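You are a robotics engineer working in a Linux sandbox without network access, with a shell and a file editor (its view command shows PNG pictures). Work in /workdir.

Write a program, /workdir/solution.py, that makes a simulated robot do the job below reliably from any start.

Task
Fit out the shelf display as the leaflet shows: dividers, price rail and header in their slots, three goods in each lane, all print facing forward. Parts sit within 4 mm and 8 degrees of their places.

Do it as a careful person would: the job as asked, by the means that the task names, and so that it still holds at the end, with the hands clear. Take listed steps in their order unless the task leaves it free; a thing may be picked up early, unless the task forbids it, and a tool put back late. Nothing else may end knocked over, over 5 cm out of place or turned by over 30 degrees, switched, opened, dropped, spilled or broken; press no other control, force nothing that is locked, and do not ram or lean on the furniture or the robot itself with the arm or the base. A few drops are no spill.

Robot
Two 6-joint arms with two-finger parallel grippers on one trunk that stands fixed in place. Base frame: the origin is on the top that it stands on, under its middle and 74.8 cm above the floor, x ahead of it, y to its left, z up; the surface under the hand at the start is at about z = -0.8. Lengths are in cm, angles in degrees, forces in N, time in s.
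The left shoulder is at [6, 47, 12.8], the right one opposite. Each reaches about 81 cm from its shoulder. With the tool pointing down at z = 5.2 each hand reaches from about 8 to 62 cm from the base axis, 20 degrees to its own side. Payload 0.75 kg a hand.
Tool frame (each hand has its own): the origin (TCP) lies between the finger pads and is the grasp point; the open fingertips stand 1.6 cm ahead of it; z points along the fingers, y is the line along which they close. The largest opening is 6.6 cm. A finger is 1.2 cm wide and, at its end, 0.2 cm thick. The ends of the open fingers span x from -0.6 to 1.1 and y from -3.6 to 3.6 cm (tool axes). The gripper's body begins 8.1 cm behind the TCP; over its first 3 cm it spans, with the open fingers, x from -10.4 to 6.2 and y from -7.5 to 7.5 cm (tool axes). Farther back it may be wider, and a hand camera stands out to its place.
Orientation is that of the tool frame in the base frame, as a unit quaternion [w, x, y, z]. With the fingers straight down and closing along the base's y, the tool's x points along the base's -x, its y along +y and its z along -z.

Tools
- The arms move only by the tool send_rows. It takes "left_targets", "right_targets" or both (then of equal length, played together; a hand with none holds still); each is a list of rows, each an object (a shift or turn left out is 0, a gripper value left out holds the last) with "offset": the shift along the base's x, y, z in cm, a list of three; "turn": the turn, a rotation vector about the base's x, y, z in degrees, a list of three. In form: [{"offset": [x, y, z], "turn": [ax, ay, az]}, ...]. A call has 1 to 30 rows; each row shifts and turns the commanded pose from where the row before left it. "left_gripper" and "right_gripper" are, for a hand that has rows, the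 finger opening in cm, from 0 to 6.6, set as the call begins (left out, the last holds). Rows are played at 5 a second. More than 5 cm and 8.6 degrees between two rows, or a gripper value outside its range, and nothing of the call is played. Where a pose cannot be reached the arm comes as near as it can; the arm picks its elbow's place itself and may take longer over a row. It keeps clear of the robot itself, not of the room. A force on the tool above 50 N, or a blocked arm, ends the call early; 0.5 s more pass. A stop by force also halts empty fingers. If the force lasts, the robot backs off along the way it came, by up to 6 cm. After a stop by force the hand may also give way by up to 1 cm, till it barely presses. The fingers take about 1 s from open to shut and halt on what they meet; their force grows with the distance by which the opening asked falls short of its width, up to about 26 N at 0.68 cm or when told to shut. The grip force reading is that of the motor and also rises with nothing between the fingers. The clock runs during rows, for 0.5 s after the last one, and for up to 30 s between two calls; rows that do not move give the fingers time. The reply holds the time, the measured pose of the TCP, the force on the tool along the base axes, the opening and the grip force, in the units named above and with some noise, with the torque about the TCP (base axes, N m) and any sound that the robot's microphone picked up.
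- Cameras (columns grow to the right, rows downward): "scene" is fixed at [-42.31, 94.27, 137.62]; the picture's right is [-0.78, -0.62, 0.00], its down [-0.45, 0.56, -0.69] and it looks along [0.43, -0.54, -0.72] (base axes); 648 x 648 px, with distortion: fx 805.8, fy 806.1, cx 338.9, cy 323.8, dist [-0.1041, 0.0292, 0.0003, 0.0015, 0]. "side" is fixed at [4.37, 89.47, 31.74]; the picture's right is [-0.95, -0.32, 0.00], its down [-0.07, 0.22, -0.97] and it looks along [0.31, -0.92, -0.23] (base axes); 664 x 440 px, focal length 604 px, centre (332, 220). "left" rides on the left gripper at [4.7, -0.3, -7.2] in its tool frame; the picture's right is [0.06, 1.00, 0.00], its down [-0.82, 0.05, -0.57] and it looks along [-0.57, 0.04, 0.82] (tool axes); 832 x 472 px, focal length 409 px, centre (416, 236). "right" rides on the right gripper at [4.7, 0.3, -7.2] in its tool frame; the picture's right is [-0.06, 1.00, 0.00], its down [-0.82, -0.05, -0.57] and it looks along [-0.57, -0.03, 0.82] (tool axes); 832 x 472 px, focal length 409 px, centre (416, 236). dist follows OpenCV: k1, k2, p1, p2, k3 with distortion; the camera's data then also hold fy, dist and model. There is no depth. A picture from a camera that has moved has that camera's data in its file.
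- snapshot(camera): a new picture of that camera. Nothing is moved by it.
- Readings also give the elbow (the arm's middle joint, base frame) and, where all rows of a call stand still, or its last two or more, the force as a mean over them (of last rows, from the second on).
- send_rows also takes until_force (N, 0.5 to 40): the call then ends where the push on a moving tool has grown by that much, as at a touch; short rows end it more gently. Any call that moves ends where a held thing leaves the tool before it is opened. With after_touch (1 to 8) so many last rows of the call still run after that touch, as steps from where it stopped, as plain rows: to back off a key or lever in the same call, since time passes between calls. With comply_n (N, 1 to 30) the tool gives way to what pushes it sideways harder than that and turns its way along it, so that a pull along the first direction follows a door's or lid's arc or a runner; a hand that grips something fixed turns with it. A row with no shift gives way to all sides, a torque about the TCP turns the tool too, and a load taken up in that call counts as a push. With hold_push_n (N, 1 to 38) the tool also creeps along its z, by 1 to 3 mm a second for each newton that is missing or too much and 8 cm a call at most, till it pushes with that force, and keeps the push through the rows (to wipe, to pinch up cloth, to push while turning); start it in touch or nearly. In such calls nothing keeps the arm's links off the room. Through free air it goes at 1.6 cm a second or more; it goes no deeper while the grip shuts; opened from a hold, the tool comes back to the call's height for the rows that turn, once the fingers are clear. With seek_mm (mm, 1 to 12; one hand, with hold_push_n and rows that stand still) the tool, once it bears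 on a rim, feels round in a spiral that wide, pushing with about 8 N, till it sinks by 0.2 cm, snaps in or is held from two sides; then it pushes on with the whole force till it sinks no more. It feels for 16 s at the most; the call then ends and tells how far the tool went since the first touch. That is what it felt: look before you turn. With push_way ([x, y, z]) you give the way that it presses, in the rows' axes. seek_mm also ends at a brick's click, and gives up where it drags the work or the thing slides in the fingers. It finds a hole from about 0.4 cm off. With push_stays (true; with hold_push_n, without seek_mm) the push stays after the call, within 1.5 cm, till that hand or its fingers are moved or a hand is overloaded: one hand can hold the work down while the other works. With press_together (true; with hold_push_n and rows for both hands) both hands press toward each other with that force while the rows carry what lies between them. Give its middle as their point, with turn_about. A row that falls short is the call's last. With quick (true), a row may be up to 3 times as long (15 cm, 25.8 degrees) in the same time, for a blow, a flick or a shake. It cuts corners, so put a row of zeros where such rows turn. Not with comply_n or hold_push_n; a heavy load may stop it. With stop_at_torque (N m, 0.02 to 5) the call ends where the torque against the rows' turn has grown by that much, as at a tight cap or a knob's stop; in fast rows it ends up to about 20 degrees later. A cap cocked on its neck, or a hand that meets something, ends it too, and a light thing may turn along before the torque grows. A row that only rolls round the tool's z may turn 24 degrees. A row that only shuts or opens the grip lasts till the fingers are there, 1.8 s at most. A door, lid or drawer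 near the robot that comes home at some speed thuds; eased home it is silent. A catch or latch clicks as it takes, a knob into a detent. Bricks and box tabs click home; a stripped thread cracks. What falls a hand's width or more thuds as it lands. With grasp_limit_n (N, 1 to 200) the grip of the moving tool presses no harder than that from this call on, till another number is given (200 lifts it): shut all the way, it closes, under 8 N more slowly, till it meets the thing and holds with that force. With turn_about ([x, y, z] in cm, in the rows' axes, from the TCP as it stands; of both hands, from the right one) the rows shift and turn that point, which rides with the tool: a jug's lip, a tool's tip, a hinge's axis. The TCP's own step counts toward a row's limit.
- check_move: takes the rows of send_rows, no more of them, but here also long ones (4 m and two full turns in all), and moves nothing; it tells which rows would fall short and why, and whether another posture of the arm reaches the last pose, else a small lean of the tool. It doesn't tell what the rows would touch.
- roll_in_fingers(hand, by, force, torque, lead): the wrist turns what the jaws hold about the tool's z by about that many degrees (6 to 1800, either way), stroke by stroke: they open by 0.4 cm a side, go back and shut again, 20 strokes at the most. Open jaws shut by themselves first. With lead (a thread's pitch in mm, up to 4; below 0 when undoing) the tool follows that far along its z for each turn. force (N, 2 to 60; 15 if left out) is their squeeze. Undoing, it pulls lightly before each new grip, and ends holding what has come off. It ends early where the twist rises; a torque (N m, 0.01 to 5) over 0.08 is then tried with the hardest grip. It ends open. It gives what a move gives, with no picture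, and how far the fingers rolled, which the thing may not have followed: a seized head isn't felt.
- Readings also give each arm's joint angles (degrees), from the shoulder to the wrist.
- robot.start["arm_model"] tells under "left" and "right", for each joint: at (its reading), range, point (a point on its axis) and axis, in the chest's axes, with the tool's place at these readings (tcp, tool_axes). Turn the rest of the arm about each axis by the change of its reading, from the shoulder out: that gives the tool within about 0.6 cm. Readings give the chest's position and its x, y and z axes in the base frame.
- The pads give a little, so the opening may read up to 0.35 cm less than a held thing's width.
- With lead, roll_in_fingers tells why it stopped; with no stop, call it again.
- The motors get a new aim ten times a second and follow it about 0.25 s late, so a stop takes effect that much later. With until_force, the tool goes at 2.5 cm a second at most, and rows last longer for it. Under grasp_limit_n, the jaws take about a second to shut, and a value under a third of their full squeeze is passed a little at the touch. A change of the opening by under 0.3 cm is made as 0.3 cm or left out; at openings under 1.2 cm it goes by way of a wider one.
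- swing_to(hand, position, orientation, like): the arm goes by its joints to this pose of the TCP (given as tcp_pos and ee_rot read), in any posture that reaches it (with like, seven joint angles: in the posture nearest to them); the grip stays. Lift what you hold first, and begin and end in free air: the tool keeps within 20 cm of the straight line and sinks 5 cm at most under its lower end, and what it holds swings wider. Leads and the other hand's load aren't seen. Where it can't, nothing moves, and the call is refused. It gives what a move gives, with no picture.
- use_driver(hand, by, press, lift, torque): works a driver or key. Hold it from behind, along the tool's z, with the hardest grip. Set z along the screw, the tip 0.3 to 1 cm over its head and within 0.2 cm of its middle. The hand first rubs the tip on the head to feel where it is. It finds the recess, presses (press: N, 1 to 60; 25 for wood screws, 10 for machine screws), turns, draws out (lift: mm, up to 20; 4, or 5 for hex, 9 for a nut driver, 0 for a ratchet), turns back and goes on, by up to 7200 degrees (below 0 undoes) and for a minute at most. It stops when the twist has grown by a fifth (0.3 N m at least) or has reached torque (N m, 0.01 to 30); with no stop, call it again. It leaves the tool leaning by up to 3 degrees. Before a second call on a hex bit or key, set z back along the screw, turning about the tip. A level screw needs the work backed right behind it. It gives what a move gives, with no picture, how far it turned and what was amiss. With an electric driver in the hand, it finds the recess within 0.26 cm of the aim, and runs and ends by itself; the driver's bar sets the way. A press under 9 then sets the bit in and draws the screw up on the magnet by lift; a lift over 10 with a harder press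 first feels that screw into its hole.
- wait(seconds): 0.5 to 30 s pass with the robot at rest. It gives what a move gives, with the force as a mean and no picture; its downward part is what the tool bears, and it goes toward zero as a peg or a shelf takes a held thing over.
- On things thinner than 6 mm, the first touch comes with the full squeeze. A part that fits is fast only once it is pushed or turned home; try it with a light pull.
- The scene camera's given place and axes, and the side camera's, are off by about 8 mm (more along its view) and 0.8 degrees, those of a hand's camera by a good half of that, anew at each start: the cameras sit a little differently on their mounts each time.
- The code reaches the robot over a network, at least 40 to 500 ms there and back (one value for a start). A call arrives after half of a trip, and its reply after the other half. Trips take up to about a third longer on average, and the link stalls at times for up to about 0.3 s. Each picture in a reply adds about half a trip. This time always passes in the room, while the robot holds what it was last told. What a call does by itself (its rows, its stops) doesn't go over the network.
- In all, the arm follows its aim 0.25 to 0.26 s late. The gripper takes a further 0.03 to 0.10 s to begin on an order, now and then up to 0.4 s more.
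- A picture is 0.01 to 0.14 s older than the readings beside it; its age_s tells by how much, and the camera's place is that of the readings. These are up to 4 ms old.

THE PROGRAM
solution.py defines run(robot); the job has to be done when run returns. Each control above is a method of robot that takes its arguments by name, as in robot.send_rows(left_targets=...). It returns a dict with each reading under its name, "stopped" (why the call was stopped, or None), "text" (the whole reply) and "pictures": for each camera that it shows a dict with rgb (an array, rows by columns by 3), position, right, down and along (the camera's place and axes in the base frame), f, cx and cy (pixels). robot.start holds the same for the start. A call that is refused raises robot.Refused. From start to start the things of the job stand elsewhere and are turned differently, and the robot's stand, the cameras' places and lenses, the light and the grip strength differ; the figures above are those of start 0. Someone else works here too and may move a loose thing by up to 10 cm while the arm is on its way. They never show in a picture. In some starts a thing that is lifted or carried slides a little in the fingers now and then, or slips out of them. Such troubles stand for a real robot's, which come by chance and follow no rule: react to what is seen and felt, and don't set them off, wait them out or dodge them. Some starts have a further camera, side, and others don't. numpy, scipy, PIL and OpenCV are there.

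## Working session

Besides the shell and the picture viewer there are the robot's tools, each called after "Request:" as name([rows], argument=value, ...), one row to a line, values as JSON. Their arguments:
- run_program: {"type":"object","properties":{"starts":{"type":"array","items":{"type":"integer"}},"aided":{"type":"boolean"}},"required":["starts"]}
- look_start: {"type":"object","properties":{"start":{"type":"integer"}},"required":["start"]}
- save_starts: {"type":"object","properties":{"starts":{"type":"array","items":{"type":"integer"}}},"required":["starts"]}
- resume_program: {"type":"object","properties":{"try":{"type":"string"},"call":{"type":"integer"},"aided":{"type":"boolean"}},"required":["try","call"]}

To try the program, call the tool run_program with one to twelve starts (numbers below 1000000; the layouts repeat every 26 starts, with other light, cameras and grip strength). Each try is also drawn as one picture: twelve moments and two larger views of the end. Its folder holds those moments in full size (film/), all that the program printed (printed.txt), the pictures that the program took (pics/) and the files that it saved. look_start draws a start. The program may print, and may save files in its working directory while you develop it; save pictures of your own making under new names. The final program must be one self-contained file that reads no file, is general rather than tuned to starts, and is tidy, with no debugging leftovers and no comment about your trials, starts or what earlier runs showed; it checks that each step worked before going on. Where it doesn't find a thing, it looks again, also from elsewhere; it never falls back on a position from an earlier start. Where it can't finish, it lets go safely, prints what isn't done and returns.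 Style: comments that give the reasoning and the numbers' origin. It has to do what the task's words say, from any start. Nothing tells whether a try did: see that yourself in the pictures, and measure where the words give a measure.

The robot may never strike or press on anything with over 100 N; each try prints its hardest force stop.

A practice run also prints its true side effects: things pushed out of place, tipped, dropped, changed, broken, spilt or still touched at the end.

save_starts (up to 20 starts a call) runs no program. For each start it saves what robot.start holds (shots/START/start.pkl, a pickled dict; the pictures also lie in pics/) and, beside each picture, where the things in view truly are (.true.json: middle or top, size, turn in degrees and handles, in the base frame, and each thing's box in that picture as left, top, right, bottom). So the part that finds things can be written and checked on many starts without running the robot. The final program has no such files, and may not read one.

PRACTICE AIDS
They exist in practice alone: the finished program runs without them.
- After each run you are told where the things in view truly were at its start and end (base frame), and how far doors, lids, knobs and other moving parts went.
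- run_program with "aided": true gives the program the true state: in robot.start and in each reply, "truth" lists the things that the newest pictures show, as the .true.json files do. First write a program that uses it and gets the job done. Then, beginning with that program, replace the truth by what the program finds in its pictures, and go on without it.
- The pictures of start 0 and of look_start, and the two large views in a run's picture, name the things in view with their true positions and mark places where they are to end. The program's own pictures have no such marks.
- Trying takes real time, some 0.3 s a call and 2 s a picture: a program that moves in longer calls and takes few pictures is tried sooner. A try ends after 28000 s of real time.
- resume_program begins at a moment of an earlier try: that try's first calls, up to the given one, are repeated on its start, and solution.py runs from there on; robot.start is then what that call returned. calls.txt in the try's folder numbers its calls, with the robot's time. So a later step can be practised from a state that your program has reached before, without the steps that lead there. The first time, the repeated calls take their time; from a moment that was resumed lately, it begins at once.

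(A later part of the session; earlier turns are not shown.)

View /workdir/view/a.png

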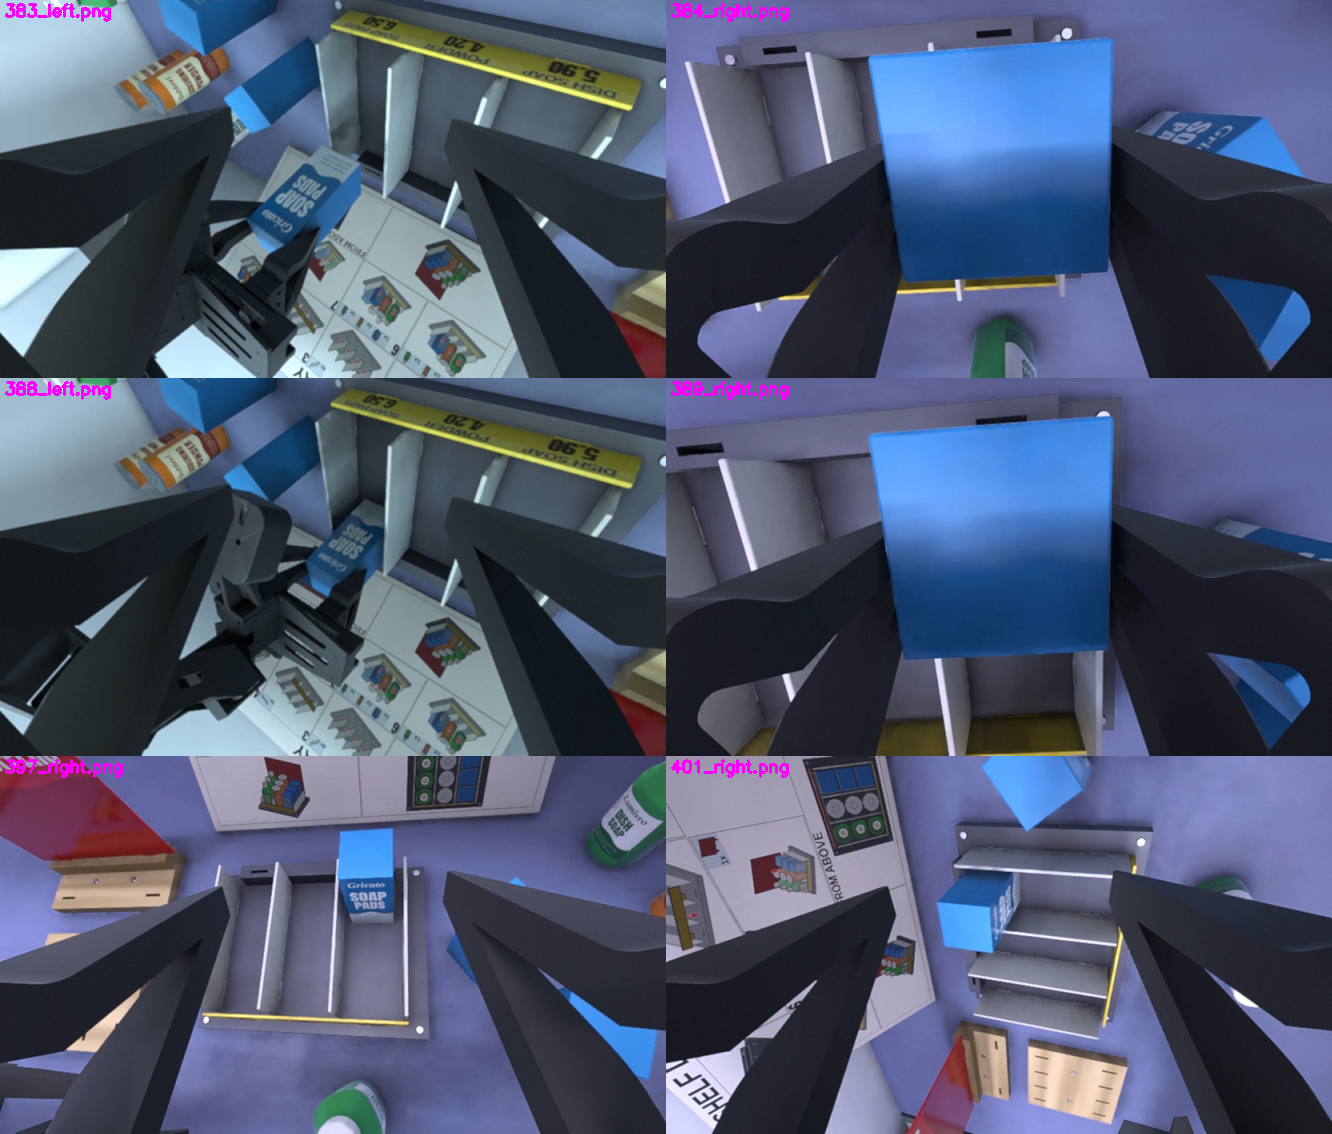

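```bash
cd /workdir/dev; wc -l src/*.py; cat src/a_geom.py src/b_solid.py src/c_arm.py
```

```text
  137 src/a_geom.py
   80 src/b_solid.py
  258 src/c_arm.py
  163 src/d_view.py
  182 src/e_calib.py
  280 src/f_things.py
   70 src/g_scene.py
  142 src/h_move.py
  167 src/i_find.py
  125 src/j_plan.py
  181 src/k_work.py
   65 src/l_job.py
 1850 total
import copy
import heapq
import itertools
from collections import namedtuple
from contextlib import suppress
from functools import cached_property

import cv2
import numpy as np
from scipy import ndimage
from scipy.optimize import least_squares
from scipy.spatial.transform import Rotation

# ---------------------------------------------------------------------------
# Poses are 4 x 4 matrices in cm, angles are in degrees. The helpers also take
# stacks of them, so that thousands of candidates can be weighed at once.
# ---------------------------------------------------------------------------

X, Y, Z = 0, 1, 2
norm = np.linalg.norm


def shift(x=0.0, y=0.0, z=0.0):
    offset = np.stack(np.broadcast_arrays(x, y, z), -1)
    pose = np.tile(np.eye(4), offset.shape[:-1] + (1, 1))
    pose[..., :3, 3] = offset
    return pose


def turn(axis, degrees):
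    angle = np.radians(degrees)
    pose = np.tile(np.eye(4), np.shape(angle) + (1, 1))
    i, j = (axis + 1) % 3, (axis + 2) % 3
    pose[..., i, i] = pose[..., j, j] = np.cos(angle)
    pose[..., j, i] = np.sin(angle)
    pose[..., i, j] = -np.sin(angle)
    return pose


def motion(six):
    """The pose for a shift followed by a rotation vector."""
    pose = np.eye(4)
    pose[:3, :3] = cv2.Rodrigues(np.radians(np.asarray(six[3:], float)))[0]
    pose[:3, 3] = six[:3]
    return pose


def difference(first, second):
    """The shift and rotation vector that take `first` to `second`, in the axes of `first`."""
    step = inverse(first) @ second
    return np.concatenate([origin(step), Rotation.from_matrix(step[..., :3, :3]).as_rotvec(degrees=True)], -1)


def inverse(pose):
    return np.linalg.inv(pose)


def place(pose, points):
    """Points given in the frame of `pose`, in the outer frame."""
    return np.asarray(points) @ np.swapaxes(pose[..., :3, :3], -1, -2) + pose[..., None, :3, 3]


def origin(pose):
    return pose[..., :3, 3]


def heading(pose):
    return np.degrees(np.arctan2(pose[..., 1, 0] - pose[..., 0, 1], pose[..., 0, 0] + pose[..., 1, 1]))


def lean(pose):
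    return np.degrees(np.arccos(np.clip(pose[..., 2, 2], -1, 1)))


def rotation_between(first, second):
    change = second[..., :3, :3] @ np.swapaxes(first[..., :3, :3], -1, -2)
    return Rotation.from_matrix(change).as_rotvec(degrees=True)


def wrap(degrees, period=360.0):
    return (degrees + period / 2) % period - period / 2


def unit(vectors):
    return vectors / np.maximum(norm(vectors, axis=-1, keepdims=True), 1e-9)


def grid(*axes):
    """Every combination of the given values, one flat array an axis."""
    return [a.ravel() for a in np.meshgrid(*axes, indexing="ij")]


def blend(first, second, shares):
    """Poses at these shares of the straight way from `first` to `second`."""
    share = np.asarray(shares)[:, None]
    poses = shift(*(origin(first) + share * (origin(second) - origin(first))).T)
    turned = Rotation.from_rotvec(share * rotation_between(first, second), degrees=True)
    poses[:, :3, :3] = turned.as_matrix() @ first[:3, :3]
    return poses


def stride(first, second):
    """The size of a step in cm, a turn counted as a row's limits weigh it (5 cm to 8.6 degrees)."""
    return np.maximum(norm(origin(second) - origin(first), axis=-1),
                      norm(rotation_between(first, second), axis=-1) * 5 / 8.6)


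# Link lengths as they follow from the joint points in robot.start["arm_model"]. The upper
# arm is L-shaped: 30 cm up, then 5.96 cm forward to the elbow.
UPPER_ARM, ELBOW_STEP, FOREARM, HAND = 30.0, 5.955, 30.0, 19.97
UPPER_SPAN = np.hypot(UPPER_ARM, ELBOW_STEP)
JOINT_AXES = (Z, Y, Y, Z, Y, Z)


def link_poses(seats, joints):
    """Poses of the upper arm, the forearm and the tool, given each joint's seat on the link before it."""
    pose, links = np.eye(4), []
    for seat, axis, angle in zip(seats, JOINT_AXES, np.moveaxis(joints, -1, 0)):
        pose = pose @ seat @ turn(axis, angle)
        links.append(pose)
    return links[1], links[2], pose @ shift(z=HAND)


def drawn_joints(shoulder, tool):
    """The elbow-up joint angles for a tool pose of the arm as drawn; NaN where it is out of reach."""
    wrist = origin(tool) - HAND * tool[..., :3, 2] - shoulder
    span = norm(wrist, axis=-1)
    waist = np.degrees(np.arctan2(wrist[..., 1], wrist[..., 0]))
    slope = np.degrees(np.arccos(wrist[..., 2] / span))
    with np.errstate(invalid="ignore"):
        above = np.degrees(np.arccos((UPPER_SPAN**2 + span**2 - FOREARM**2) / (2 * UPPER_SPAN * span)))
        below = np.degrees(np.arccos((FOREARM**2 + span**2 - UPPER_SPAN**2) / (2 * FOREARM * span)))
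    upper = slope - above - np.degrees(np.arctan2(ELBOW_STEP, UPPER_ARM))
    rest = turn(Y, -slope - below) @ turn(Z, -waist) @ tool
    roll = np.degrees(np.arctan2(rest[..., 1, 2], rest[..., 0, 2]))
    spin = np.degrees(np.arctan2(rest[..., 2, 1], -rest[..., 2, 0]))
    return np.stack([waist, upper, slope + below - upper, roll, lean(rest), spin], -1)


# ---------------------------------------------------------------------------
# Room for moving and seeing: whatever stands still is a set of rounded blocks,
# whatever moves is a set of balls.
# ---------------------------------------------------------------------------

FAR = 3.0  # clearances beyond this are not told apart


class Solid:
    """A block with the given half sizes whose upright edges are rounded by `radius`."""

    def __init__(self, pose, half, radius=0.0):
        self.pose, self.centre, self.axes = pose, origin(pose), pose[:3, :3]
        self.half, self.radius = np.asarray(half, float), radius
        self.extent = np.abs(self.axes) @ self.half

    @classmethod
    def spanning(cls, pose, xs, ys, zs, radius=0.0):
        low, high = np.array([xs, ys, zs], float).T
        return cls(pose @ shift(*(low + high) / 2), (high - low) / 2, radius)

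    def moved(self, pose):
        return Solid(pose @ self.pose, self.half, self.radius)

    def grown(self, margin):
        return Solid(self.pose, self.half + margin, self.radius)

    def balls(self):
        """Overlapping balls, as rows of x, y, z and radius, that about fill the block."""
        thick = self.half.min()
        inner = self.half - thick
        counts = np.round(2 * inner / max(1.3 * thick, 2.0)).astype(int) + 1
        centres = np.stack(grid(*(np.linspace(-a, a, n) * (n > 1) for a, n in zip(inner, counts))), -1)
        return np.c_[place(self.pose, centres), np.full(len(centres), 1.15 * thick + 0.25)]

    def distance(self, points):
        over = np.abs((points - self.centre) @ self.axes) - self.half
        a, b, high = over[..., 0] + self.radius, over[..., 1] + self.radius, over[..., 2]
        flat = np.hypot(np.maximum(a, 0), np.maximum(b, 0)) + np.minimum(np.maximum(a, b), 0) - self.radius
        return np.hypot(np.maximum(flat, 0), np.maximum(high, 0)) + np.minimum(np.maximum(flat, high), 0)

    def hides(self, eye, points):
        """Whether the lines of sight from `eye` to `points` pass through the block."""
        start = (eye - self.centre) @ self.axes
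        way = (points - eye) @ self.axes + 1e-9
        first, second = (-self.half - start) / way, (self.half - start) / way
        enter, leave = np.minimum(first, second).max(-1), np.maximum(first, second).min(-1)
        enter, leave = np.maximum(enter, 0), np.minimum(leave, 1)
        hidden = enter < leave
        if self.radius:
            middle = eye + (points - eye) * ((enter + leave) / 2)[..., None]
            hidden &= self.distance(middle) < 0.1
        return hidden


def room_among(solids, centres, radii):
    """The least gap between the solids and each of the sets of balls in `centres`."""
    points = centres.reshape(-1, 3)
    radius = np.broadcast_to(radii, centres.shape[:-1]).ravel()
    columns, reach = points.T.copy(), radius + FAR
    gaps = np.full(len(points), FAR)
    for solid in solids:
        near = np.flatnonzero(np.abs(columns[Y] - solid.centre[Y]) < solid.extent[Y] + reach)
        for axis in (Z, X):
            near = near[np.abs(columns[axis, near] - solid.centre[axis]) < solid.extent[axis] + reach[near]]
        if len(near):
            gaps[near] = np.minimum(gaps[near], solid.distance(points[near]) - radius[near])
    return gaps.reshape(centres.shape[:-1]).min(-1)


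def in_sight(solids, eye, points):
    free = np.ones(np.broadcast_shapes(eye.shape, points.shape)[:-1], bool)
    ends = np.vstack([eye.reshape(-1, 3), points])
    low, high = ends.min(0), ends.max(0)
    for solid in solids:
        if (solid.centre + solid.extent > low).all() and (solid.centre - solid.extent < high).all():
            free &= ~solid.hides(eye, points)
    return free


# ---------------------------------------------------------------------------
# The arms: their shape, their limits, and how to get soft joints with friction
# to where they are wanted.
# ---------------------------------------------------------------------------

WIDEST = 6.6
PAD = np.array([0.35, 0, 0.7])  # the middle of the pads in tool axes, between the TCP and the fingertips
# Inside the joints' ranges, and away from the stretched elbow and the straight wrist.
JOINT_LOW = np.array([-172, -100, 26, -172, 12, -172])
JOINT_HIGH = np.array([172, 66, 172, 172, 123, 172])

# Blocks around the arm, measured in pictures from the other hand: link, x, y and z range.
ARM_BLOCKS = [(0, (-3, 3), (-4.5, 4.5), (8, 30)),              # upper arm
              (0, (-3, 9), (-5, 5), (27, 33)),                 # elbow
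              (1, (-3, 3), (-3, 3), (2, 32)),                  # forearm
              (2, (-3.2, 3.2), (-3.2, 3.2), (-22, -13)),       # wrist
              (2, (-11.7, 1.7), (-2.4, 2.4), (-13.7, -9.3)),   # motor and bracket
              (2, (-2.8, 2.6), (-7.5, 7.5), (-10, -7.5)),      # the fingers' runner
              (2, (2.5, 7), (-1.5, 1.5), (-9.8, -6.8))]        # camera
# Cross sections of a finger: z, its x range, and its y range counted from the pad.
FINGER_SECTIONS = np.array([(1.58, -0.15, 1.1, 0.0, 0.2), (-3.7, -2.2, 2.6, 0.3, 2.6), (-7.0, -2.3, 2.7, 0.3, 2.7)])


def finger_points():
    """Points along the long edges of the finger on the +y side."""
    sections = np.vstack([np.linspace(*FINGER_SECTIONS[:2], 8), np.linspace(*FINGER_SECTIONS[1:], 3)[1:]])
    return np.array([(x, y, z) for z, back, front, inner, outer in sections
                     for x, y in ((back, inner), (back, outer), ((back + front) / 2, outer), (front, outer), (front, inner))])


LINK_SOLIDS = [[Solid.spanning(np.eye(4), *ranges) for on, *ranges in ARM_BLOCKS if on == link] for link in range(3)]
LINK_BALLS = [np.vstack([solid.balls() for solid in solids]) for solids in LINK_SOLIDS]
SHOULDER = Solid.spanning(np.eye(4), (-3.5, 3.5), (-5.5, 5.5), (-4, 30), 2.0)
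FINGER_POINTS = finger_points()


def hand_balls(tool, gap, load=None):
    """Centres and radii of the balls around the hand, and around a load whose balls are given in tool axes."""
    body = LINK_BALLS[2] if load is None else np.vstack([LINK_BALLS[2], load])
    finger = FINGER_POINTS + np.multiply.outer(gap, [[0, 0.5, 0]])
    centres = np.concatenate([place(tool, part) for part in (body[:, :3], finger, finger * [1, -1, 1])], -2)
    return centres, np.pad(body[:, 3], (0, 2 * len(FINGER_POINTS)))


def hand_solids(tool, gap):
    solids = [solid.moved(tool) for solid in LINK_SOLIDS[2]]
    sections = np.vstack([np.linspace(*FINGER_SECTIONS[:2], 4), FINGER_SECTIONS[2]])
    for side, (thin, (z, back, front, _, outer)) in itertools.product((1, -1), zip(sections, sections[1:])):
        solids.append(Solid.spanning(tool, (back, front), sorted((side * gap / 2, side * (gap / 2 + outer))), (z, thin[0])))
    return solids


def joint_room(joints):
    """How many degrees the joints keep from their limits; below zero where they can't be had."""
    # With the hand rolled far round, its bracket meets the forearm before the wrist's own limit.
    bracket = JOINT_HIGH[4] - 0.6 * (np.abs(joints[..., 5]) - 125) - joints[..., 4]
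    room = np.minimum(np.minimum(joints - JOINT_LOW, JOINT_HIGH - joints).min(-1), bracket)
    return np.nan_to_num(room, nan=-90.0)


def eased(length, top_speed):
    """Shares of the way at which the rows end, with a gentle start and stop."""
    steps = np.arange(int(length / top_speed) + 3) + 1.0
    steps = np.minimum(np.minimum(steps, steps[::-1]), 3)
    return np.cumsum(steps) / steps.sum()


class Setback(Exception):
    """A step did not go as meant; the job looks again and goes on from what it finds."""


class Lag:
    """How far each joint's aim has to lead it: by its friction, plus a part that weight takes up.

    Both are tracked by a Kalman filter, from where the joints come to rest after each move.
    """

    def __init__(self):
        # Friction as it shows in the joints' readings when a move is reversed.
        self.usual = np.array([0.3, 0.62, 0.4, 0.2, 0.12, 0.3])
        self.values = np.array([self.usual, [0, -0.9, -0.5, 0, 0, 0]]).T
        self.jitter = np.array([0.06, 0.08, 0.13, 0.2, 0.25, 0.25])
        self.doubt = np.array([np.diag([0.3 * friction, 0.5]) ** 2 for friction in self.values[:, 0]])

    def lead(self, push):
        return self.values[:, 0] * push + self.values[:, 1]

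    def unsettle(self, degrees):
        self.doubt += np.diag([0.3 * degrees, degrees]) ** 2 * np.array([0.1, 1, 0.3, 0.1, 0.1, 0.1])[:, None, None]

    def learn(self, push, short_by, elbow):
        # The robot meets its aim to a millimetre, which takes more degrees the straighter the elbow is.
        jitter = self.jitter / np.sin(np.radians(elbow - 11) / 2) ** np.array([0, 1, 1, 0, 0.5, 0])
        terms = np.c_[push, np.ones(6)] * (np.abs(push[:, None]) > 0.9)
        spread = np.einsum("jab,jb->ja", self.doubt, terms)
        gain = spread / ((terms * spread).sum(1) + jitter**2)[:, None]
        self.values += gain * np.clip(short_by, -1, 1)[:, None]
        self.values[:, 0] = np.clip(self.values[:, 0], 0.4 * self.usual, 1.7 * self.usual)
        self.doubt -= gain[:, :, None] * spread[:, None]


class Link:
    """The robot together with its newest readings, which hold for both arms."""

    def __init__(self, robot):
        self.robot, self.reading = robot, robot.start

    def call(self, name, **arguments):
        try:
            self.reading = getattr(self.robot, name)(**arguments)
        except self.robot.Refused as refusal:
            raise Setback(f"the robot refused {name}: {refusal}") from refusal


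class Arm:
    def __init__(self, link, side):
        self.link, self.side = link, side
        self.shoulder = np.array([6, 47 if side == "left" else -47, 12.8])
        start = link.robot.start
        self.lens = Lens(start["pictures"][side])
        self.aim = shift(*self.read("tcp_pos"))  # the robot's commanded pose, in its own terms
        self.aim[:3, :3] = Rotation.from_matrix(np.transpose(start["arm_model"][side]["tool_axes"])).as_matrix()
        self.given_mount = inverse(self.aim) @ picture_pose(start["pictures"][side])
        self.drawn = np.array([shift(*self.shoulder), shift(), shift(ELBOW_STEP, 0, UPPER_ARM), shift(z=FOREARM),
                               shift(), shift(), self.given_mount])
        self.assume(np.zeros((7, 6)))
        self.lag = Lag()
        self.load = self.hold = self.grip_used = None  # what it holds, that thing's pose in the tool's frame, and how

    def read(self, name):
        return self.link.reading[f"{self.side}_{name}"]

    @property
    def read_tool(self):
        pose = shift(*self.read("tcp_pos"))
        pose[:3, :3] = Rotation.from_quat(np.roll(self.read("ee_rot"), -1)).as_matrix()
        return pose

    @property
    def joints(self):
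        # The tool's pose is given to more digits than the joint angles are.
        return drawn_joints(self.shoulder, self.read_tool)

    @property
    def tool(self):
        return self.tool_at(self.joints)

    @property
    def gap(self):
        return self.read("finger_gap")

    @property
    def load_balls(self):
        return None if self.load is None else self.load.balls(self.hold)

    def grips(self, width):
        """Whether the shut fingers have something this wide between them; the pads give by 1 to 3 mm."""
        return self.gap > 0.1 and abs(self.gap + 0.15 - width) < 0.55

    def assume(self, flaws):
        """Take the seats of the six joints and the camera to be off by these shifts and turns."""
        self.flaws = flaws
        *self.seats, self.mount = self.drawn @ [motion(flaw) for flaw in flaws]

    def tool_at(self, joints):
        return link_poses(self.seats, joints)[2]

    def joints_for(self, tool, passes=2):
        """The joint readings at which the tool truly has this pose."""
        drawn = drawn_joints(self.shoulder, tool)
        joints = drawn - self.flaws[range(6), JOINT_AXES]
        for _ in range(passes):
            joints += wrap(drawn - drawn_joints(self.shoulder, self.tool_at(joints)))
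        return joints

    def rooms(self, joints, solids, gap, load=None):
        """The least gaps that upper arm, forearm and hand keep from the solids, the hand also from its shoulder."""
        *links, tool = link_poses(self.seats, joints)
        upper, fore = (room_among(solids, place(link, balls[:, :3]), balls[:, 3]) for link, balls in zip(links, LINK_BALLS))
        centres, radii = hand_balls(tool, gap, load)
        hand = np.minimum(room_among(solids, centres, radii), room_among([SHOULDER], place(inverse(links[0]), centres), radii))
        # The upper arm strays far less from its path than the hand does, so it is let off a centimetre.
        return np.stack([upper + 1, fore, hand], -1)

    def room(self, joints, solids, gap, load=None):
        return self.rooms(joints, solids, gap, load).min(-1)

    def solids(self, joints=None, gap=None):
        *links, tool = link_poses(self.seats, self.joints if joints is None else joints)
        return ([solid.moved(link) for link, solids in zip(links, LINK_SOLIDS) for solid in solids]
                + hand_solids(tool, self.gap if gap is None else gap))

    def reset_aim(self):
        """Rows count from the commanded pose, which no reading gives; an absolute move makes it known."""
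        self.aim = shift(z=0.5) @ self.read_tool
        orientation = np.roll(Rotation.from_matrix(self.aim[:3, :3]).as_quat(), 1)
        self.link.call("swing_to", hand=self.side, position=origin(self.aim).tolist(),
                       orientation=orientation.tolist(), like=self.read("joint angles"))

    def send(self, aims, gap=None, **options):
        """Play rows that take the robot's commanded pose through `aims`."""
        rows = [{"offset": (origin(after) - origin(before)).tolist(), "turn": rotation_between(before, after).tolist()}
                for before, after in zip([self.aim, *aims], aims)]
        if gap is not None:
            options[f"{self.side}_gripper"] = float(np.clip(gap, 0, WIDEST))
        for first in range(0, len(rows), 30):
            self.link.call("send_rows", **{f"{self.side}_targets": rows[first:first + 30]}, **options)
            self.aim = aims[:first + 30][-1]
            if self.load is not None:
                self.load.pose = self.tool @ self.hold
            # After a stop, or rows that fell short, the robot counts on from where the tool is.
            if self.link.reading["stopped"] or "as far as the arm can" in self.link.reading["text"]:
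                self.aim = self.read_tool
                raise Setback(f"the {self.side} arm stopped: {self.link.reading['stopped'] or 'out of reach'}")

    def play(self, path, free=True):
        """Take the joints through `path`, a row each; `free` says that nothing will be touched."""
        if joint_room(path).min() < min(joint_room(self.joints), 0) - 2:
            raise Setback(f"the {self.side} arm cannot reach that far")
        steps = np.diff(np.vstack([self.joints, path]), axis=0)
        # A joint with next to nothing to do is left in the middle of its friction band.
        push = np.clip(steps * len(path) / self.lag.jitter, -1, 1)
        aims = link_poses(self.drawn, path + self.lag.lead(push))[2]
        self.send([*aims, aims[-1], aims[-1]])  # two still rows let it come to rest before it is read
        self.lag.unsettle(0.02 + 0.01 * norm(steps.sum(0)[1:5]))
        if free:
            self.lag.learn(push[-1], path[-1] - self.joints, path[-1, 2])

    def sweep(self, joints, speed):
        """Go straight in joint space, `speed` cm a row at most."""
        start = self.joints
        tools = self.tool_at(np.linspace(start, joints, 9))
        length = 8 * stride(tools[:-1], tools[1:]).max()
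        self.play(start + eased(length, speed)[:, None] * (joints - start))

    def glide(self, tool, speed=1.0, free=True):
        """Take the tool along a straight line."""
        self.play(self.joints_for(blend(self.tool, tool, eased(stride(self.tool, tool), speed))), free)

    def settle(self, tool, point=(0, 0, 0), within=0.1):
        """Glide to `tool`, and mend what is left until `point`, which rides with it, is in place."""
        lag, misses = copy.deepcopy(self.lag), []
        while len(misses) < 6:
            misses.append((place(self.tool, [point]) - place(tool, [point])) * [1, 1, 0.6])
            if (norm(misses[-1]) < within * (0.9 + 0.1 * len(misses))
                    and norm(rotation_between(self.tool, tool)) < 0.7 + 3 * within):
                return
            # In free air mending moves end within 2 mm or so, now on this side and now on that.
            if len(misses) > 3 and norm(np.mean(misses[-3:], 0)) > 0.3 < norm(misses[-1]):
                self.lag = lag
                raise Setback(f"something holds the {self.side} hand up")
            self.glide(tool)

    def grip(self, gap, **options):
        self.send([self.aim], gap, **options)
        self.lag.unsettle(0.2)  # a load may have come or gone
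```

```bash
cd /workdir/dev; cat src/d_view.py src/e_calib.py
```

```text
# ---------------------------------------------------------------------------
# Pictures. All measuring is done with the two hand cameras.
# ---------------------------------------------------------------------------

# Corners of a finger's outline as its own camera sees it, in tool axes with y counted from
# the pad: outer knee, outer tip, the two ends of the pad's front edge, inner knee.
# They were triangulated from pictures at several openings.
FINGER_OUTLINE = np.array([[1.914, 2.497, -3.7], [0.851, 0.166, 1.6], [1.08, 0.0, 1.58],
                           [-0.131, -0.011, 1.561], [-2.007, 0.508, -3.7]])

# Tints as hue, its spread and the least saturation. They hold once the colour cast is taken
# out, for which the grey fingers serve; the table then stays under a saturation of 0.25.
BLUE, GREEN, ORANGE, YELLOW, RED = (208, 28, 0.36), (132, 36, 0.3), (22, 14, 0.42), (49, 11, 0.42), (0, 24, 0.36)
WHITE = ()


class Lens:
    """A hand camera's pinhole model, and the part of its picture that the fingers leave free."""

    def __init__(self, picture):
        self.focal = np.array([picture["f"], picture.get("fy", picture["f"])])
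        # The given centre counts from a pixel's corner, array indices from its middle.
        self.centre = np.array([picture["cx"], picture["cy"]]) - 0.5
        self.size = np.array(picture["rgb"].shape[1::-1])
        self.matrix = np.array([[self.focal[0], 0, self.centre[0]], [0, self.focal[1], self.centre[1]], [0, 0, 1]])
        self.balance = np.ones(3, np.float32)

    def project(self, camera, points):
        local = (points - origin(camera)[..., None, :]) @ camera[..., :3, :3]
        return local[..., :2] / np.maximum(local[..., 2:], 0.05) * self.focal + self.centre

    def rays(self, pixels):
        return unit(np.c_[(pixels - self.centre) / self.focal, np.ones(len(pixels))])

    def free_area(self, mount, gap):
        free = np.zeros(self.size[::-1], np.uint8)
        free[3:-3, 3:-3] = 1
        blade = np.vstack([FINGER_OUTLINE, [[-2.3, 0.5, -5], [-2, 2.7, -5]]])
        knee = np.array(list(itertools.product([-2.3, 2.6], [0.3, 2.7], [-4, -6])))
        for side, part in itertools.product((1, -1), (blade, knee)):
            corners = self.project(mount, (part + [0, gap / 2, 0]) * [1, side, 1])
            hull = cv2.convexHull(corners.round().astype(np.int32))
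            cv2.fillConvexPoly(free, hull, 0)
            cv2.polylines(free, [hull], True, 0, 11)
        return free.astype(bool)

    def within(self, area, pixels):
        column, row = np.moveaxis(np.clip(pixels + 0.5, 0, self.size - 1).astype(int), -1, 0)
        return area[row, column]


class View:
    """One picture of a hand camera; `in_front` are the solids of the other arm at that moment."""

    def __init__(self, arm, picture, gap, in_front):
        self.arm, self.lens, self.gap, self.in_front = arm, arm.lens, gap, in_front
        self.rgb = np.ascontiguousarray(picture["rgb"])
        if "dist" in picture:
            self.rgb = cv2.undistort(self.rgb, self.lens.matrix, np.asarray(picture["dist"], float))
        self.joints = drawn_joints(arm.shoulder, picture_pose(picture) @ inverse(arm.given_mount))
        self.reckon_pose()

    def reckon_pose(self):
        self.pose = self.arm.tool_at(self.joints) @ self.arm.mount

    @cached_property
    def area(self):
        return self.lens.free_area(self.arm.mount, self.gap)

    def project(self, points):
        return self.lens.project(self.pose, points)

    def sees(self, points, solids=()):
        seen = self.lens.within(self.area, self.project(points))
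        seen[seen] = in_sight([*solids, *self.in_front], origin(self.pose), points[seen])
        return seen

    def colours(self, pixels):
        flat = pixels.reshape(-1, 2)
        # cv2.remap wants a 2-D map with fewer than 2^15 columns.
        padded = np.resize(flat, (len(flat) // 1024 + 1, 1024, 2)).astype(np.float32)
        found = cv2.remap(self.rgb, padded, None, cv2.INTER_LINEAR, borderMode=cv2.BORDER_REPLICATE)
        return found.reshape(-1, 3)[:len(flat)].reshape(*pixels.shape[:-1], 3) * self.lens.balance

    def finger_colour(self):
        x, side, z = grid([0.2, 0.5, 0.8], [-1, 1], [0.8, 1.0, 1.2])
        return self.colours(self.lens.project(self.arm.mount, np.c_[x, side * self.gap / 2, z])).mean(0)

    def tinted(self, tint):
        """For each pixel of the picture at half size, how much it has the tint."""
        small = cv2.resize(self.rgb, None, fx=0.5, fy=0.5, interpolation=cv2.INTER_AREA)
        like = likeness(small * self.lens.balance, tint)
        if tint == WHITE:  # of a white panel only the lit top stands out, as a narrow bright line
            light = small.min(2)
            like *= np.clip((light / (cv2.morphologyEx(light, cv2.MORPH_OPEN, np.ones((8, 8))) + 1.0) - 1.08) / 0.17, 0, 1)
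        return like

    def find_edges(self, camera, points, tangents, reach, strength):
        """Look across the projected edges, `reach` pixels each way, for where `strength` peaks.

        Seen in the picture, an edge's inner side is on the right of its tangent. Gives which
        points found an edge, where it lies and its normal.
        """
        pixels = self.lens.project(camera, points)
        along = unit(self.lens.project(camera, points + 0.01 * tangents) - pixels)
        normals = np.stack([along[:, 1], -along[:, 0]], -1)
        steps = np.arange(-reach - 2.5, reach + 2.6, 0.5)
        lines = pixels[:, None] + steps[:, None] * normals[:, None]
        strips = lines + np.array([-1, 0, 1])[:, None, None, None] * along[:, None]
        merit = strength(self.colours(strips).mean(0))
        # Of two like edges the nearer one is the likelier.
        best = (merit * (1 - 0.4 * (steps / reach) ** 2))[:, 5:-5].argmax(1) + 5
        before, peak, after = (merit[np.arange(len(best)), best + k] for k in (-1, 0, 1))
        between = 0.5 * (before - after) / np.minimum(before + after - 2 * peak, -1e-9)
        found = (peak > 1) & (np.abs(between) < 1)
        return found, pixels + (steps[best] + 0.5 * between)[:, None] * normals, normals


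def picture_pose(picture):
    pose = shift(*picture["position"])
    axes = np.array([picture["right"], picture["down"], picture["along"]]).T
    pose[:3, :3] = Rotation.from_matrix(axes).as_matrix()
    return pose


class Edges:
    """Model points together with where their edges were found in one view."""

    def __init__(self, view, points, found, pixels, normals):
        self.view, self.sought = view, len(points)
        self.points, self.pixels, self.normals = points[found], pixels[found], normals[found]

    def misfit(self, camera):
        """Distances in pixels, with `camera` given in the frame of the model points."""
        return ((self.view.lens.project(camera, self.points) - self.pixels) * self.normals).sum(1)


def along_edge(start, end, count, inset=0.1):
    """Points along an edge, clear of its corners, each with the edge's direction."""
    start, end = np.asarray(start, float), np.asarray(end, float)
    share = np.linspace(inset, 1 - inset, count)[:, None]
    return np.hstack([start + share * (end - start), np.tile(unit(end - start), (count, 1))])


def slope(profiles):
    """The change a pixel along profiles that are sampled every half pixel."""
    return 2 * ndimage.gaussian_filter1d(profiles, 1.3, axis=1, order=1, mode="nearest")


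def dark_inside(profiles):
    """Edge strength, in units of what grain alone can give, of a step from dark to light."""
    return slope(profiles.mean(-1)) / 4


def likeness(rgb, tint):
    hue, saturation, value = np.moveaxis(cv2.cvtColor(rgb.astype(np.float32), cv2.COLOR_RGB2HSV), -1, 0)
    if tint == WHITE:
        return np.clip((0.36 - saturation) / 0.16, 0, 1)
    middle, spread, least = tint
    shares = (saturation - least) / 0.14 + 0.5, (spread - np.abs(wrap(hue - middle))) / 6 + 0.5, value / 15 - 1
    return np.clip(shares, 0, 1).prod(0)


# ---------------------------------------------------------------------------
# Calibration. The joint readings are off by degrees and the cameras' mounts by
# millimetres, while a slot leaves half a millimetre of play. The slots of the
# display's base make a target from which all of these errors are found, together
# with the base's own place and size.
# ---------------------------------------------------------------------------

# The display's frame lies in the middle of the base's top, x to the back, y to the left.
# Sizes are those of the kit at scale 1, measured from rectified pictures; the whole kit
# is larger or smaller by one common factor, which the calibration finds.
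LANE = 6.6
DIVIDER_LINES = (-1.5 * LANE, -0.5 * LANE, 0.5 * LANE, 1.5 * LANE)
RAIL_LINE, HEADER_LINE, BACK_BAR_HEIGHT = -8.096, 8.5, 2.0
BASE_HALF, BASE_THICKNESS = (9.4, 12.2), 1.6
# Each slot: its middle and its half sizes in x and y.
SLOTS = np.array([(x, y, 0, 1.048, 0.192) for y in DIVIDER_LINES for x in (-5, 5)]
                 + [(RAIL_LINE, y, 0, 0.204, 1.059) for y in (-LANE, LANE)]
                 + [(HEADER_LINE, y, BACK_BAR_HEIGHT, 0.177, 1.044) for y in (-LANE, LANE)])

# How far the seats of an arm's joints and camera are likely to be off, in cm and degrees.
FLAW_SIZES = np.repeat([(0.25, 0.45), *[(0.06, 0.15)] * 5, (0.5, 0.5)], 3, axis=1)
FLAW_SIZES[range(6), JOINT_AXES] = 1.2, 0.7, 0.7, 4, 3, 4


def slot_edges():
    rows = []
    for x, y, z, a, b in SLOTS:
        corners = [(x + a, y + b, z), (x + a, y - b, z), (x - a, y - b, z), (x - a, y + b, z)]
        for start, end in zip(corners, corners[1:] + corners[:1]):
            is_long = norm(np.subtract(end, start)) > 1
            rows.append(along_edge(start, end, 6) if is_long else along_edge(start, end, 2, 0.45))
    return np.hsplit(np.vstack(rows), 2)


def finger_edges(gap):
    rows = []
    for first, count, inset in ((0, 8, 0.15), (2, 5, 0.25), (3, 8, 0.1)):
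        start, end = FINGER_OUTLINE[first:first + 2] + [0, gap / 2, 0]
        rows += [along_edge(end, start, count, inset), along_edge(start * [1, -1, 1], end * [1, -1, 1], count, inset)]
    return np.hsplit(np.vstack(rows), 2)


def fit_camera(view, camera, points, tangents, reaches, usable, spread):
    """Move `camera` until the model's dark shapes lie on those in the picture."""
    for reach in reaches:
        found, pixels, normals = view.find_edges(camera, points, tangents, reach, dark_inside)
        seen = view.lens.within(usable, view.lens.project(camera, points))
        edges = Edges(view, points[seen], found[seen], pixels[seen], normals[seen])
        fit = least_squares(lambda six: np.r_[edges.misfit(camera @ motion(six)), six / spread],
                            np.zeros(6), loss="soft_l1", f_scale=reach / 6)
        camera = camera @ motion(fit.x)
    return camera, edges


def slot_blobs(view):
    """Dark marks of a slot's size: their pixels, their places on the table, and which run along x."""
    grey = cv2.GaussianBlur(view.rgb.astype(np.float32).mean(2), (0, 0), 0.8)
    ground = cv2.morphologyEx(grey, cv2.MORPH_CLOSE, np.ones((15, 15)))
    dark = (grey < 0.75 * ground) & view.lens.free_area(view.arm.mount, view.gap)
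    labels, _ = ndimage.label(dark, np.ones((3, 3)))
    camera, blobs = view.pose, []
    for number, box in enumerate(ndimage.find_objects(labels), 1):
        pixels = np.argwhere(labels[box] == number)[:, ::-1] + [box[1].start, box[0].start]
        if not 15 < len(pixels) < 900:
            continue
        rays = view.lens.rays(pixels) @ camera[:3, :3].T
        spots = (origin(camera) - rays * (origin(camera)[Z] - 1.0) / rays[:, 2:])[:, :2]
        spread, axes = np.linalg.eigh(np.cov(spots.T))
        width, length = np.sqrt(12 * np.abs(spread))
        if 1.4 < length < 3.2 and 0.15 < width < 0.8:
            blobs.append((pixels.mean(0), complex(*spots.mean(0)), abs(axes[0, 1]) > 0.707))
    return [np.array(column) for column in zip(*blobs)]


def sight_base(view):
    """The camera's pose in the display's frame at scale 1 and the slots' edges, or None."""
    blobs = slot_blobs(view)
    if not blobs:
        return None
    pixels, spots, lengthwise = blobs
    model = SLOTS[:10, 0] + 1j * SLOTS[:10, 1]
    alike = lengthwise[:, None] == (SLOTS[:10, 3] > 1)
    best, best_gaps = 5.5, None
    for (i, k), (j, m) in itertools.combinations(np.argwhere(alike), 2):
        if i == j or k == m:
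            continue
        factor = (spots[i] - spots[j]) / (model[k] - model[m])
        if 0.75 < abs(factor) < 1.3 and abs(np.angle(factor)) < 0.7:
            gaps = np.abs(spots[:, None] - spots[i] - factor * (model - model[k])) + 9 * ~alike
            score = np.maximum(0, 1 - (gaps.min(0) / 1.2) ** 2).sum()
            if score > best:
                best, best_gaps = score, gaps
    if best_gaps is None:
        return None
    matched = np.flatnonzero(best_gaps.min(0) < 1.2)
    # Six divider slots alone would fit as well one lane over.
    if len(matched) < 7:
        return None
    _, rotation, offset = cv2.solvePnP(SLOTS[matched, :3], pixels[best_gaps.argmin(0)[matched]],
                                       view.lens.matrix, None)
    camera = inverse(motion(np.r_[offset.ravel(), np.degrees(rotation.ravel())]))
    usable = view.lens.free_area(view.arm.mount, view.gap)
    camera, edges = fit_camera(view, camera, *slot_edges(), (4, 2.5, 2), usable, 10.0)
    if len(edges.points) < 70 or np.median(np.abs(edges.misfit(camera))) > 0.45:
        return None
    return camera, edges


def sight_fingers(views):
    """The camera's pose in the tool's frame and its fingers' edges, or None.

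    In the mean of several pictures everything but the fingers is blurred away.
    """
    view = copy.copy(views[0])
    view.rgb = np.mean([each.rgb for each in views], 0).astype(np.uint8)
    usable = np.zeros(view.rgb.shape[:2], bool)
    usable[8:-8, 8:-8] = True
    mount, edges = fit_camera(view, view.arm.given_mount, *finger_edges(view.gap), (60, 40, 25, 12, 5, 2.5), usable,
                              np.array([1, 1, 1, 0.1, 0.1, 0.1]))
    return (mount, edges) if len(edges.points) > 0.8 * edges.sought and np.quantile(np.abs(edges.misfit(mount)), 0.8) < 1 else None


def condensed(camera, edges):
    """A sighting as joints, camera pose, and 6 x 7 weights that give the edges' misfit for a step from that pose."""
    misfit = edges.misfit(camera)
    slopes = np.array([edges.misfit(camera @ motion(step)) - misfit for step in 1e-3 * np.eye(6)]).T / 1e-3
    # Edges are good to half a pixel; stray ones count for little.
    weights = np.c_[slopes, misfit] / (0.5 + 2 * misfit**2)[:, None]
    return edges.view.joints, camera, np.linalg.qr(weights, mode="r")[:6]


def sighting_misfit(seen, weights, expected):
    return (np.einsum("...ab,...b->...a", weights[..., :6], difference(seen, expected)) + weights[..., 6]).ravel()


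class Calibration:
    def __init__(self, arms):
        self.views, self.slots = {arm: [] for arm in arms}, {arm: [] for arm in arms}
        self.fingers = {}
        self.base = None  # x, y, z, heading and scale of the display

    def add(self, view):
        self.views[view.arm].append(view)
        sighting = sight_base(view)
        if sighting is not None:
            self.slots[view.arm].append(condensed(*sighting))
            if self.base is None:
                pose = view.pose @ inverse(sighting[0])
                self.base = np.r_[origin(pose), heading(pose), 1.0]

    def misfit(self, values):
        """Take the base and the arms to be as `values` says, and tell how badly that fits."""
        self.base = values[:5]
        parts = [[(values[4] - 1) / 0.08], values[5:]]
        for arm, flaws in zip(self.slots, values[5:].reshape(-1, 7, 6)):
            arm.assume(flaws * FLAW_SIZES)
            if self.slots[arm]:
                joints, seen, weights = map(np.array, zip(*self.slots[arm]))
                cameras = inverse(shift(*values[:3]) @ turn(Z, values[3])) @ arm.tool_at(joints) @ arm.mount
                cameras[:, :3, 3] /= values[4]
                parts.append(sighting_misfit(seen, weights, cameras))
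            if arm in self.fingers:
                parts.append(sighting_misfit(*self.fingers[arm][1:], arm.mount))
        return np.concatenate(parts)

    def solve(self):
        """Bring the arms' models up to date; gives the display's pose and scale."""
        for arm, views in self.views.items():
            if views and (sighting := sight_fingers(views)):
                self.fingers[arm] = condensed(*sighting)
        values = np.r_[self.base, np.ravel([arm.flaws / FLAW_SIZES for arm in self.slots])]
        for loss in ("linear", "cauchy"):  # the second pass discounts a sighting that disagrees with the rest
            values = least_squares(self.misfit, values, x_scale="jac", loss=loss, f_scale=4, ftol=1e-4, max_nfev=60).x
        self.misfit(values)
        for view in itertools.chain(*self.views.values()):
            view.reckon_pose()
        for arm in self.fingers:
            grey = np.median([unit(view.finger_colour()) for view in self.views[arm]], 0)
            arm.lens.balance *= grey.mean() / grey
        return shift(*self.base[:3]) @ turn(Z, self.base[3]), self.base[4]
```

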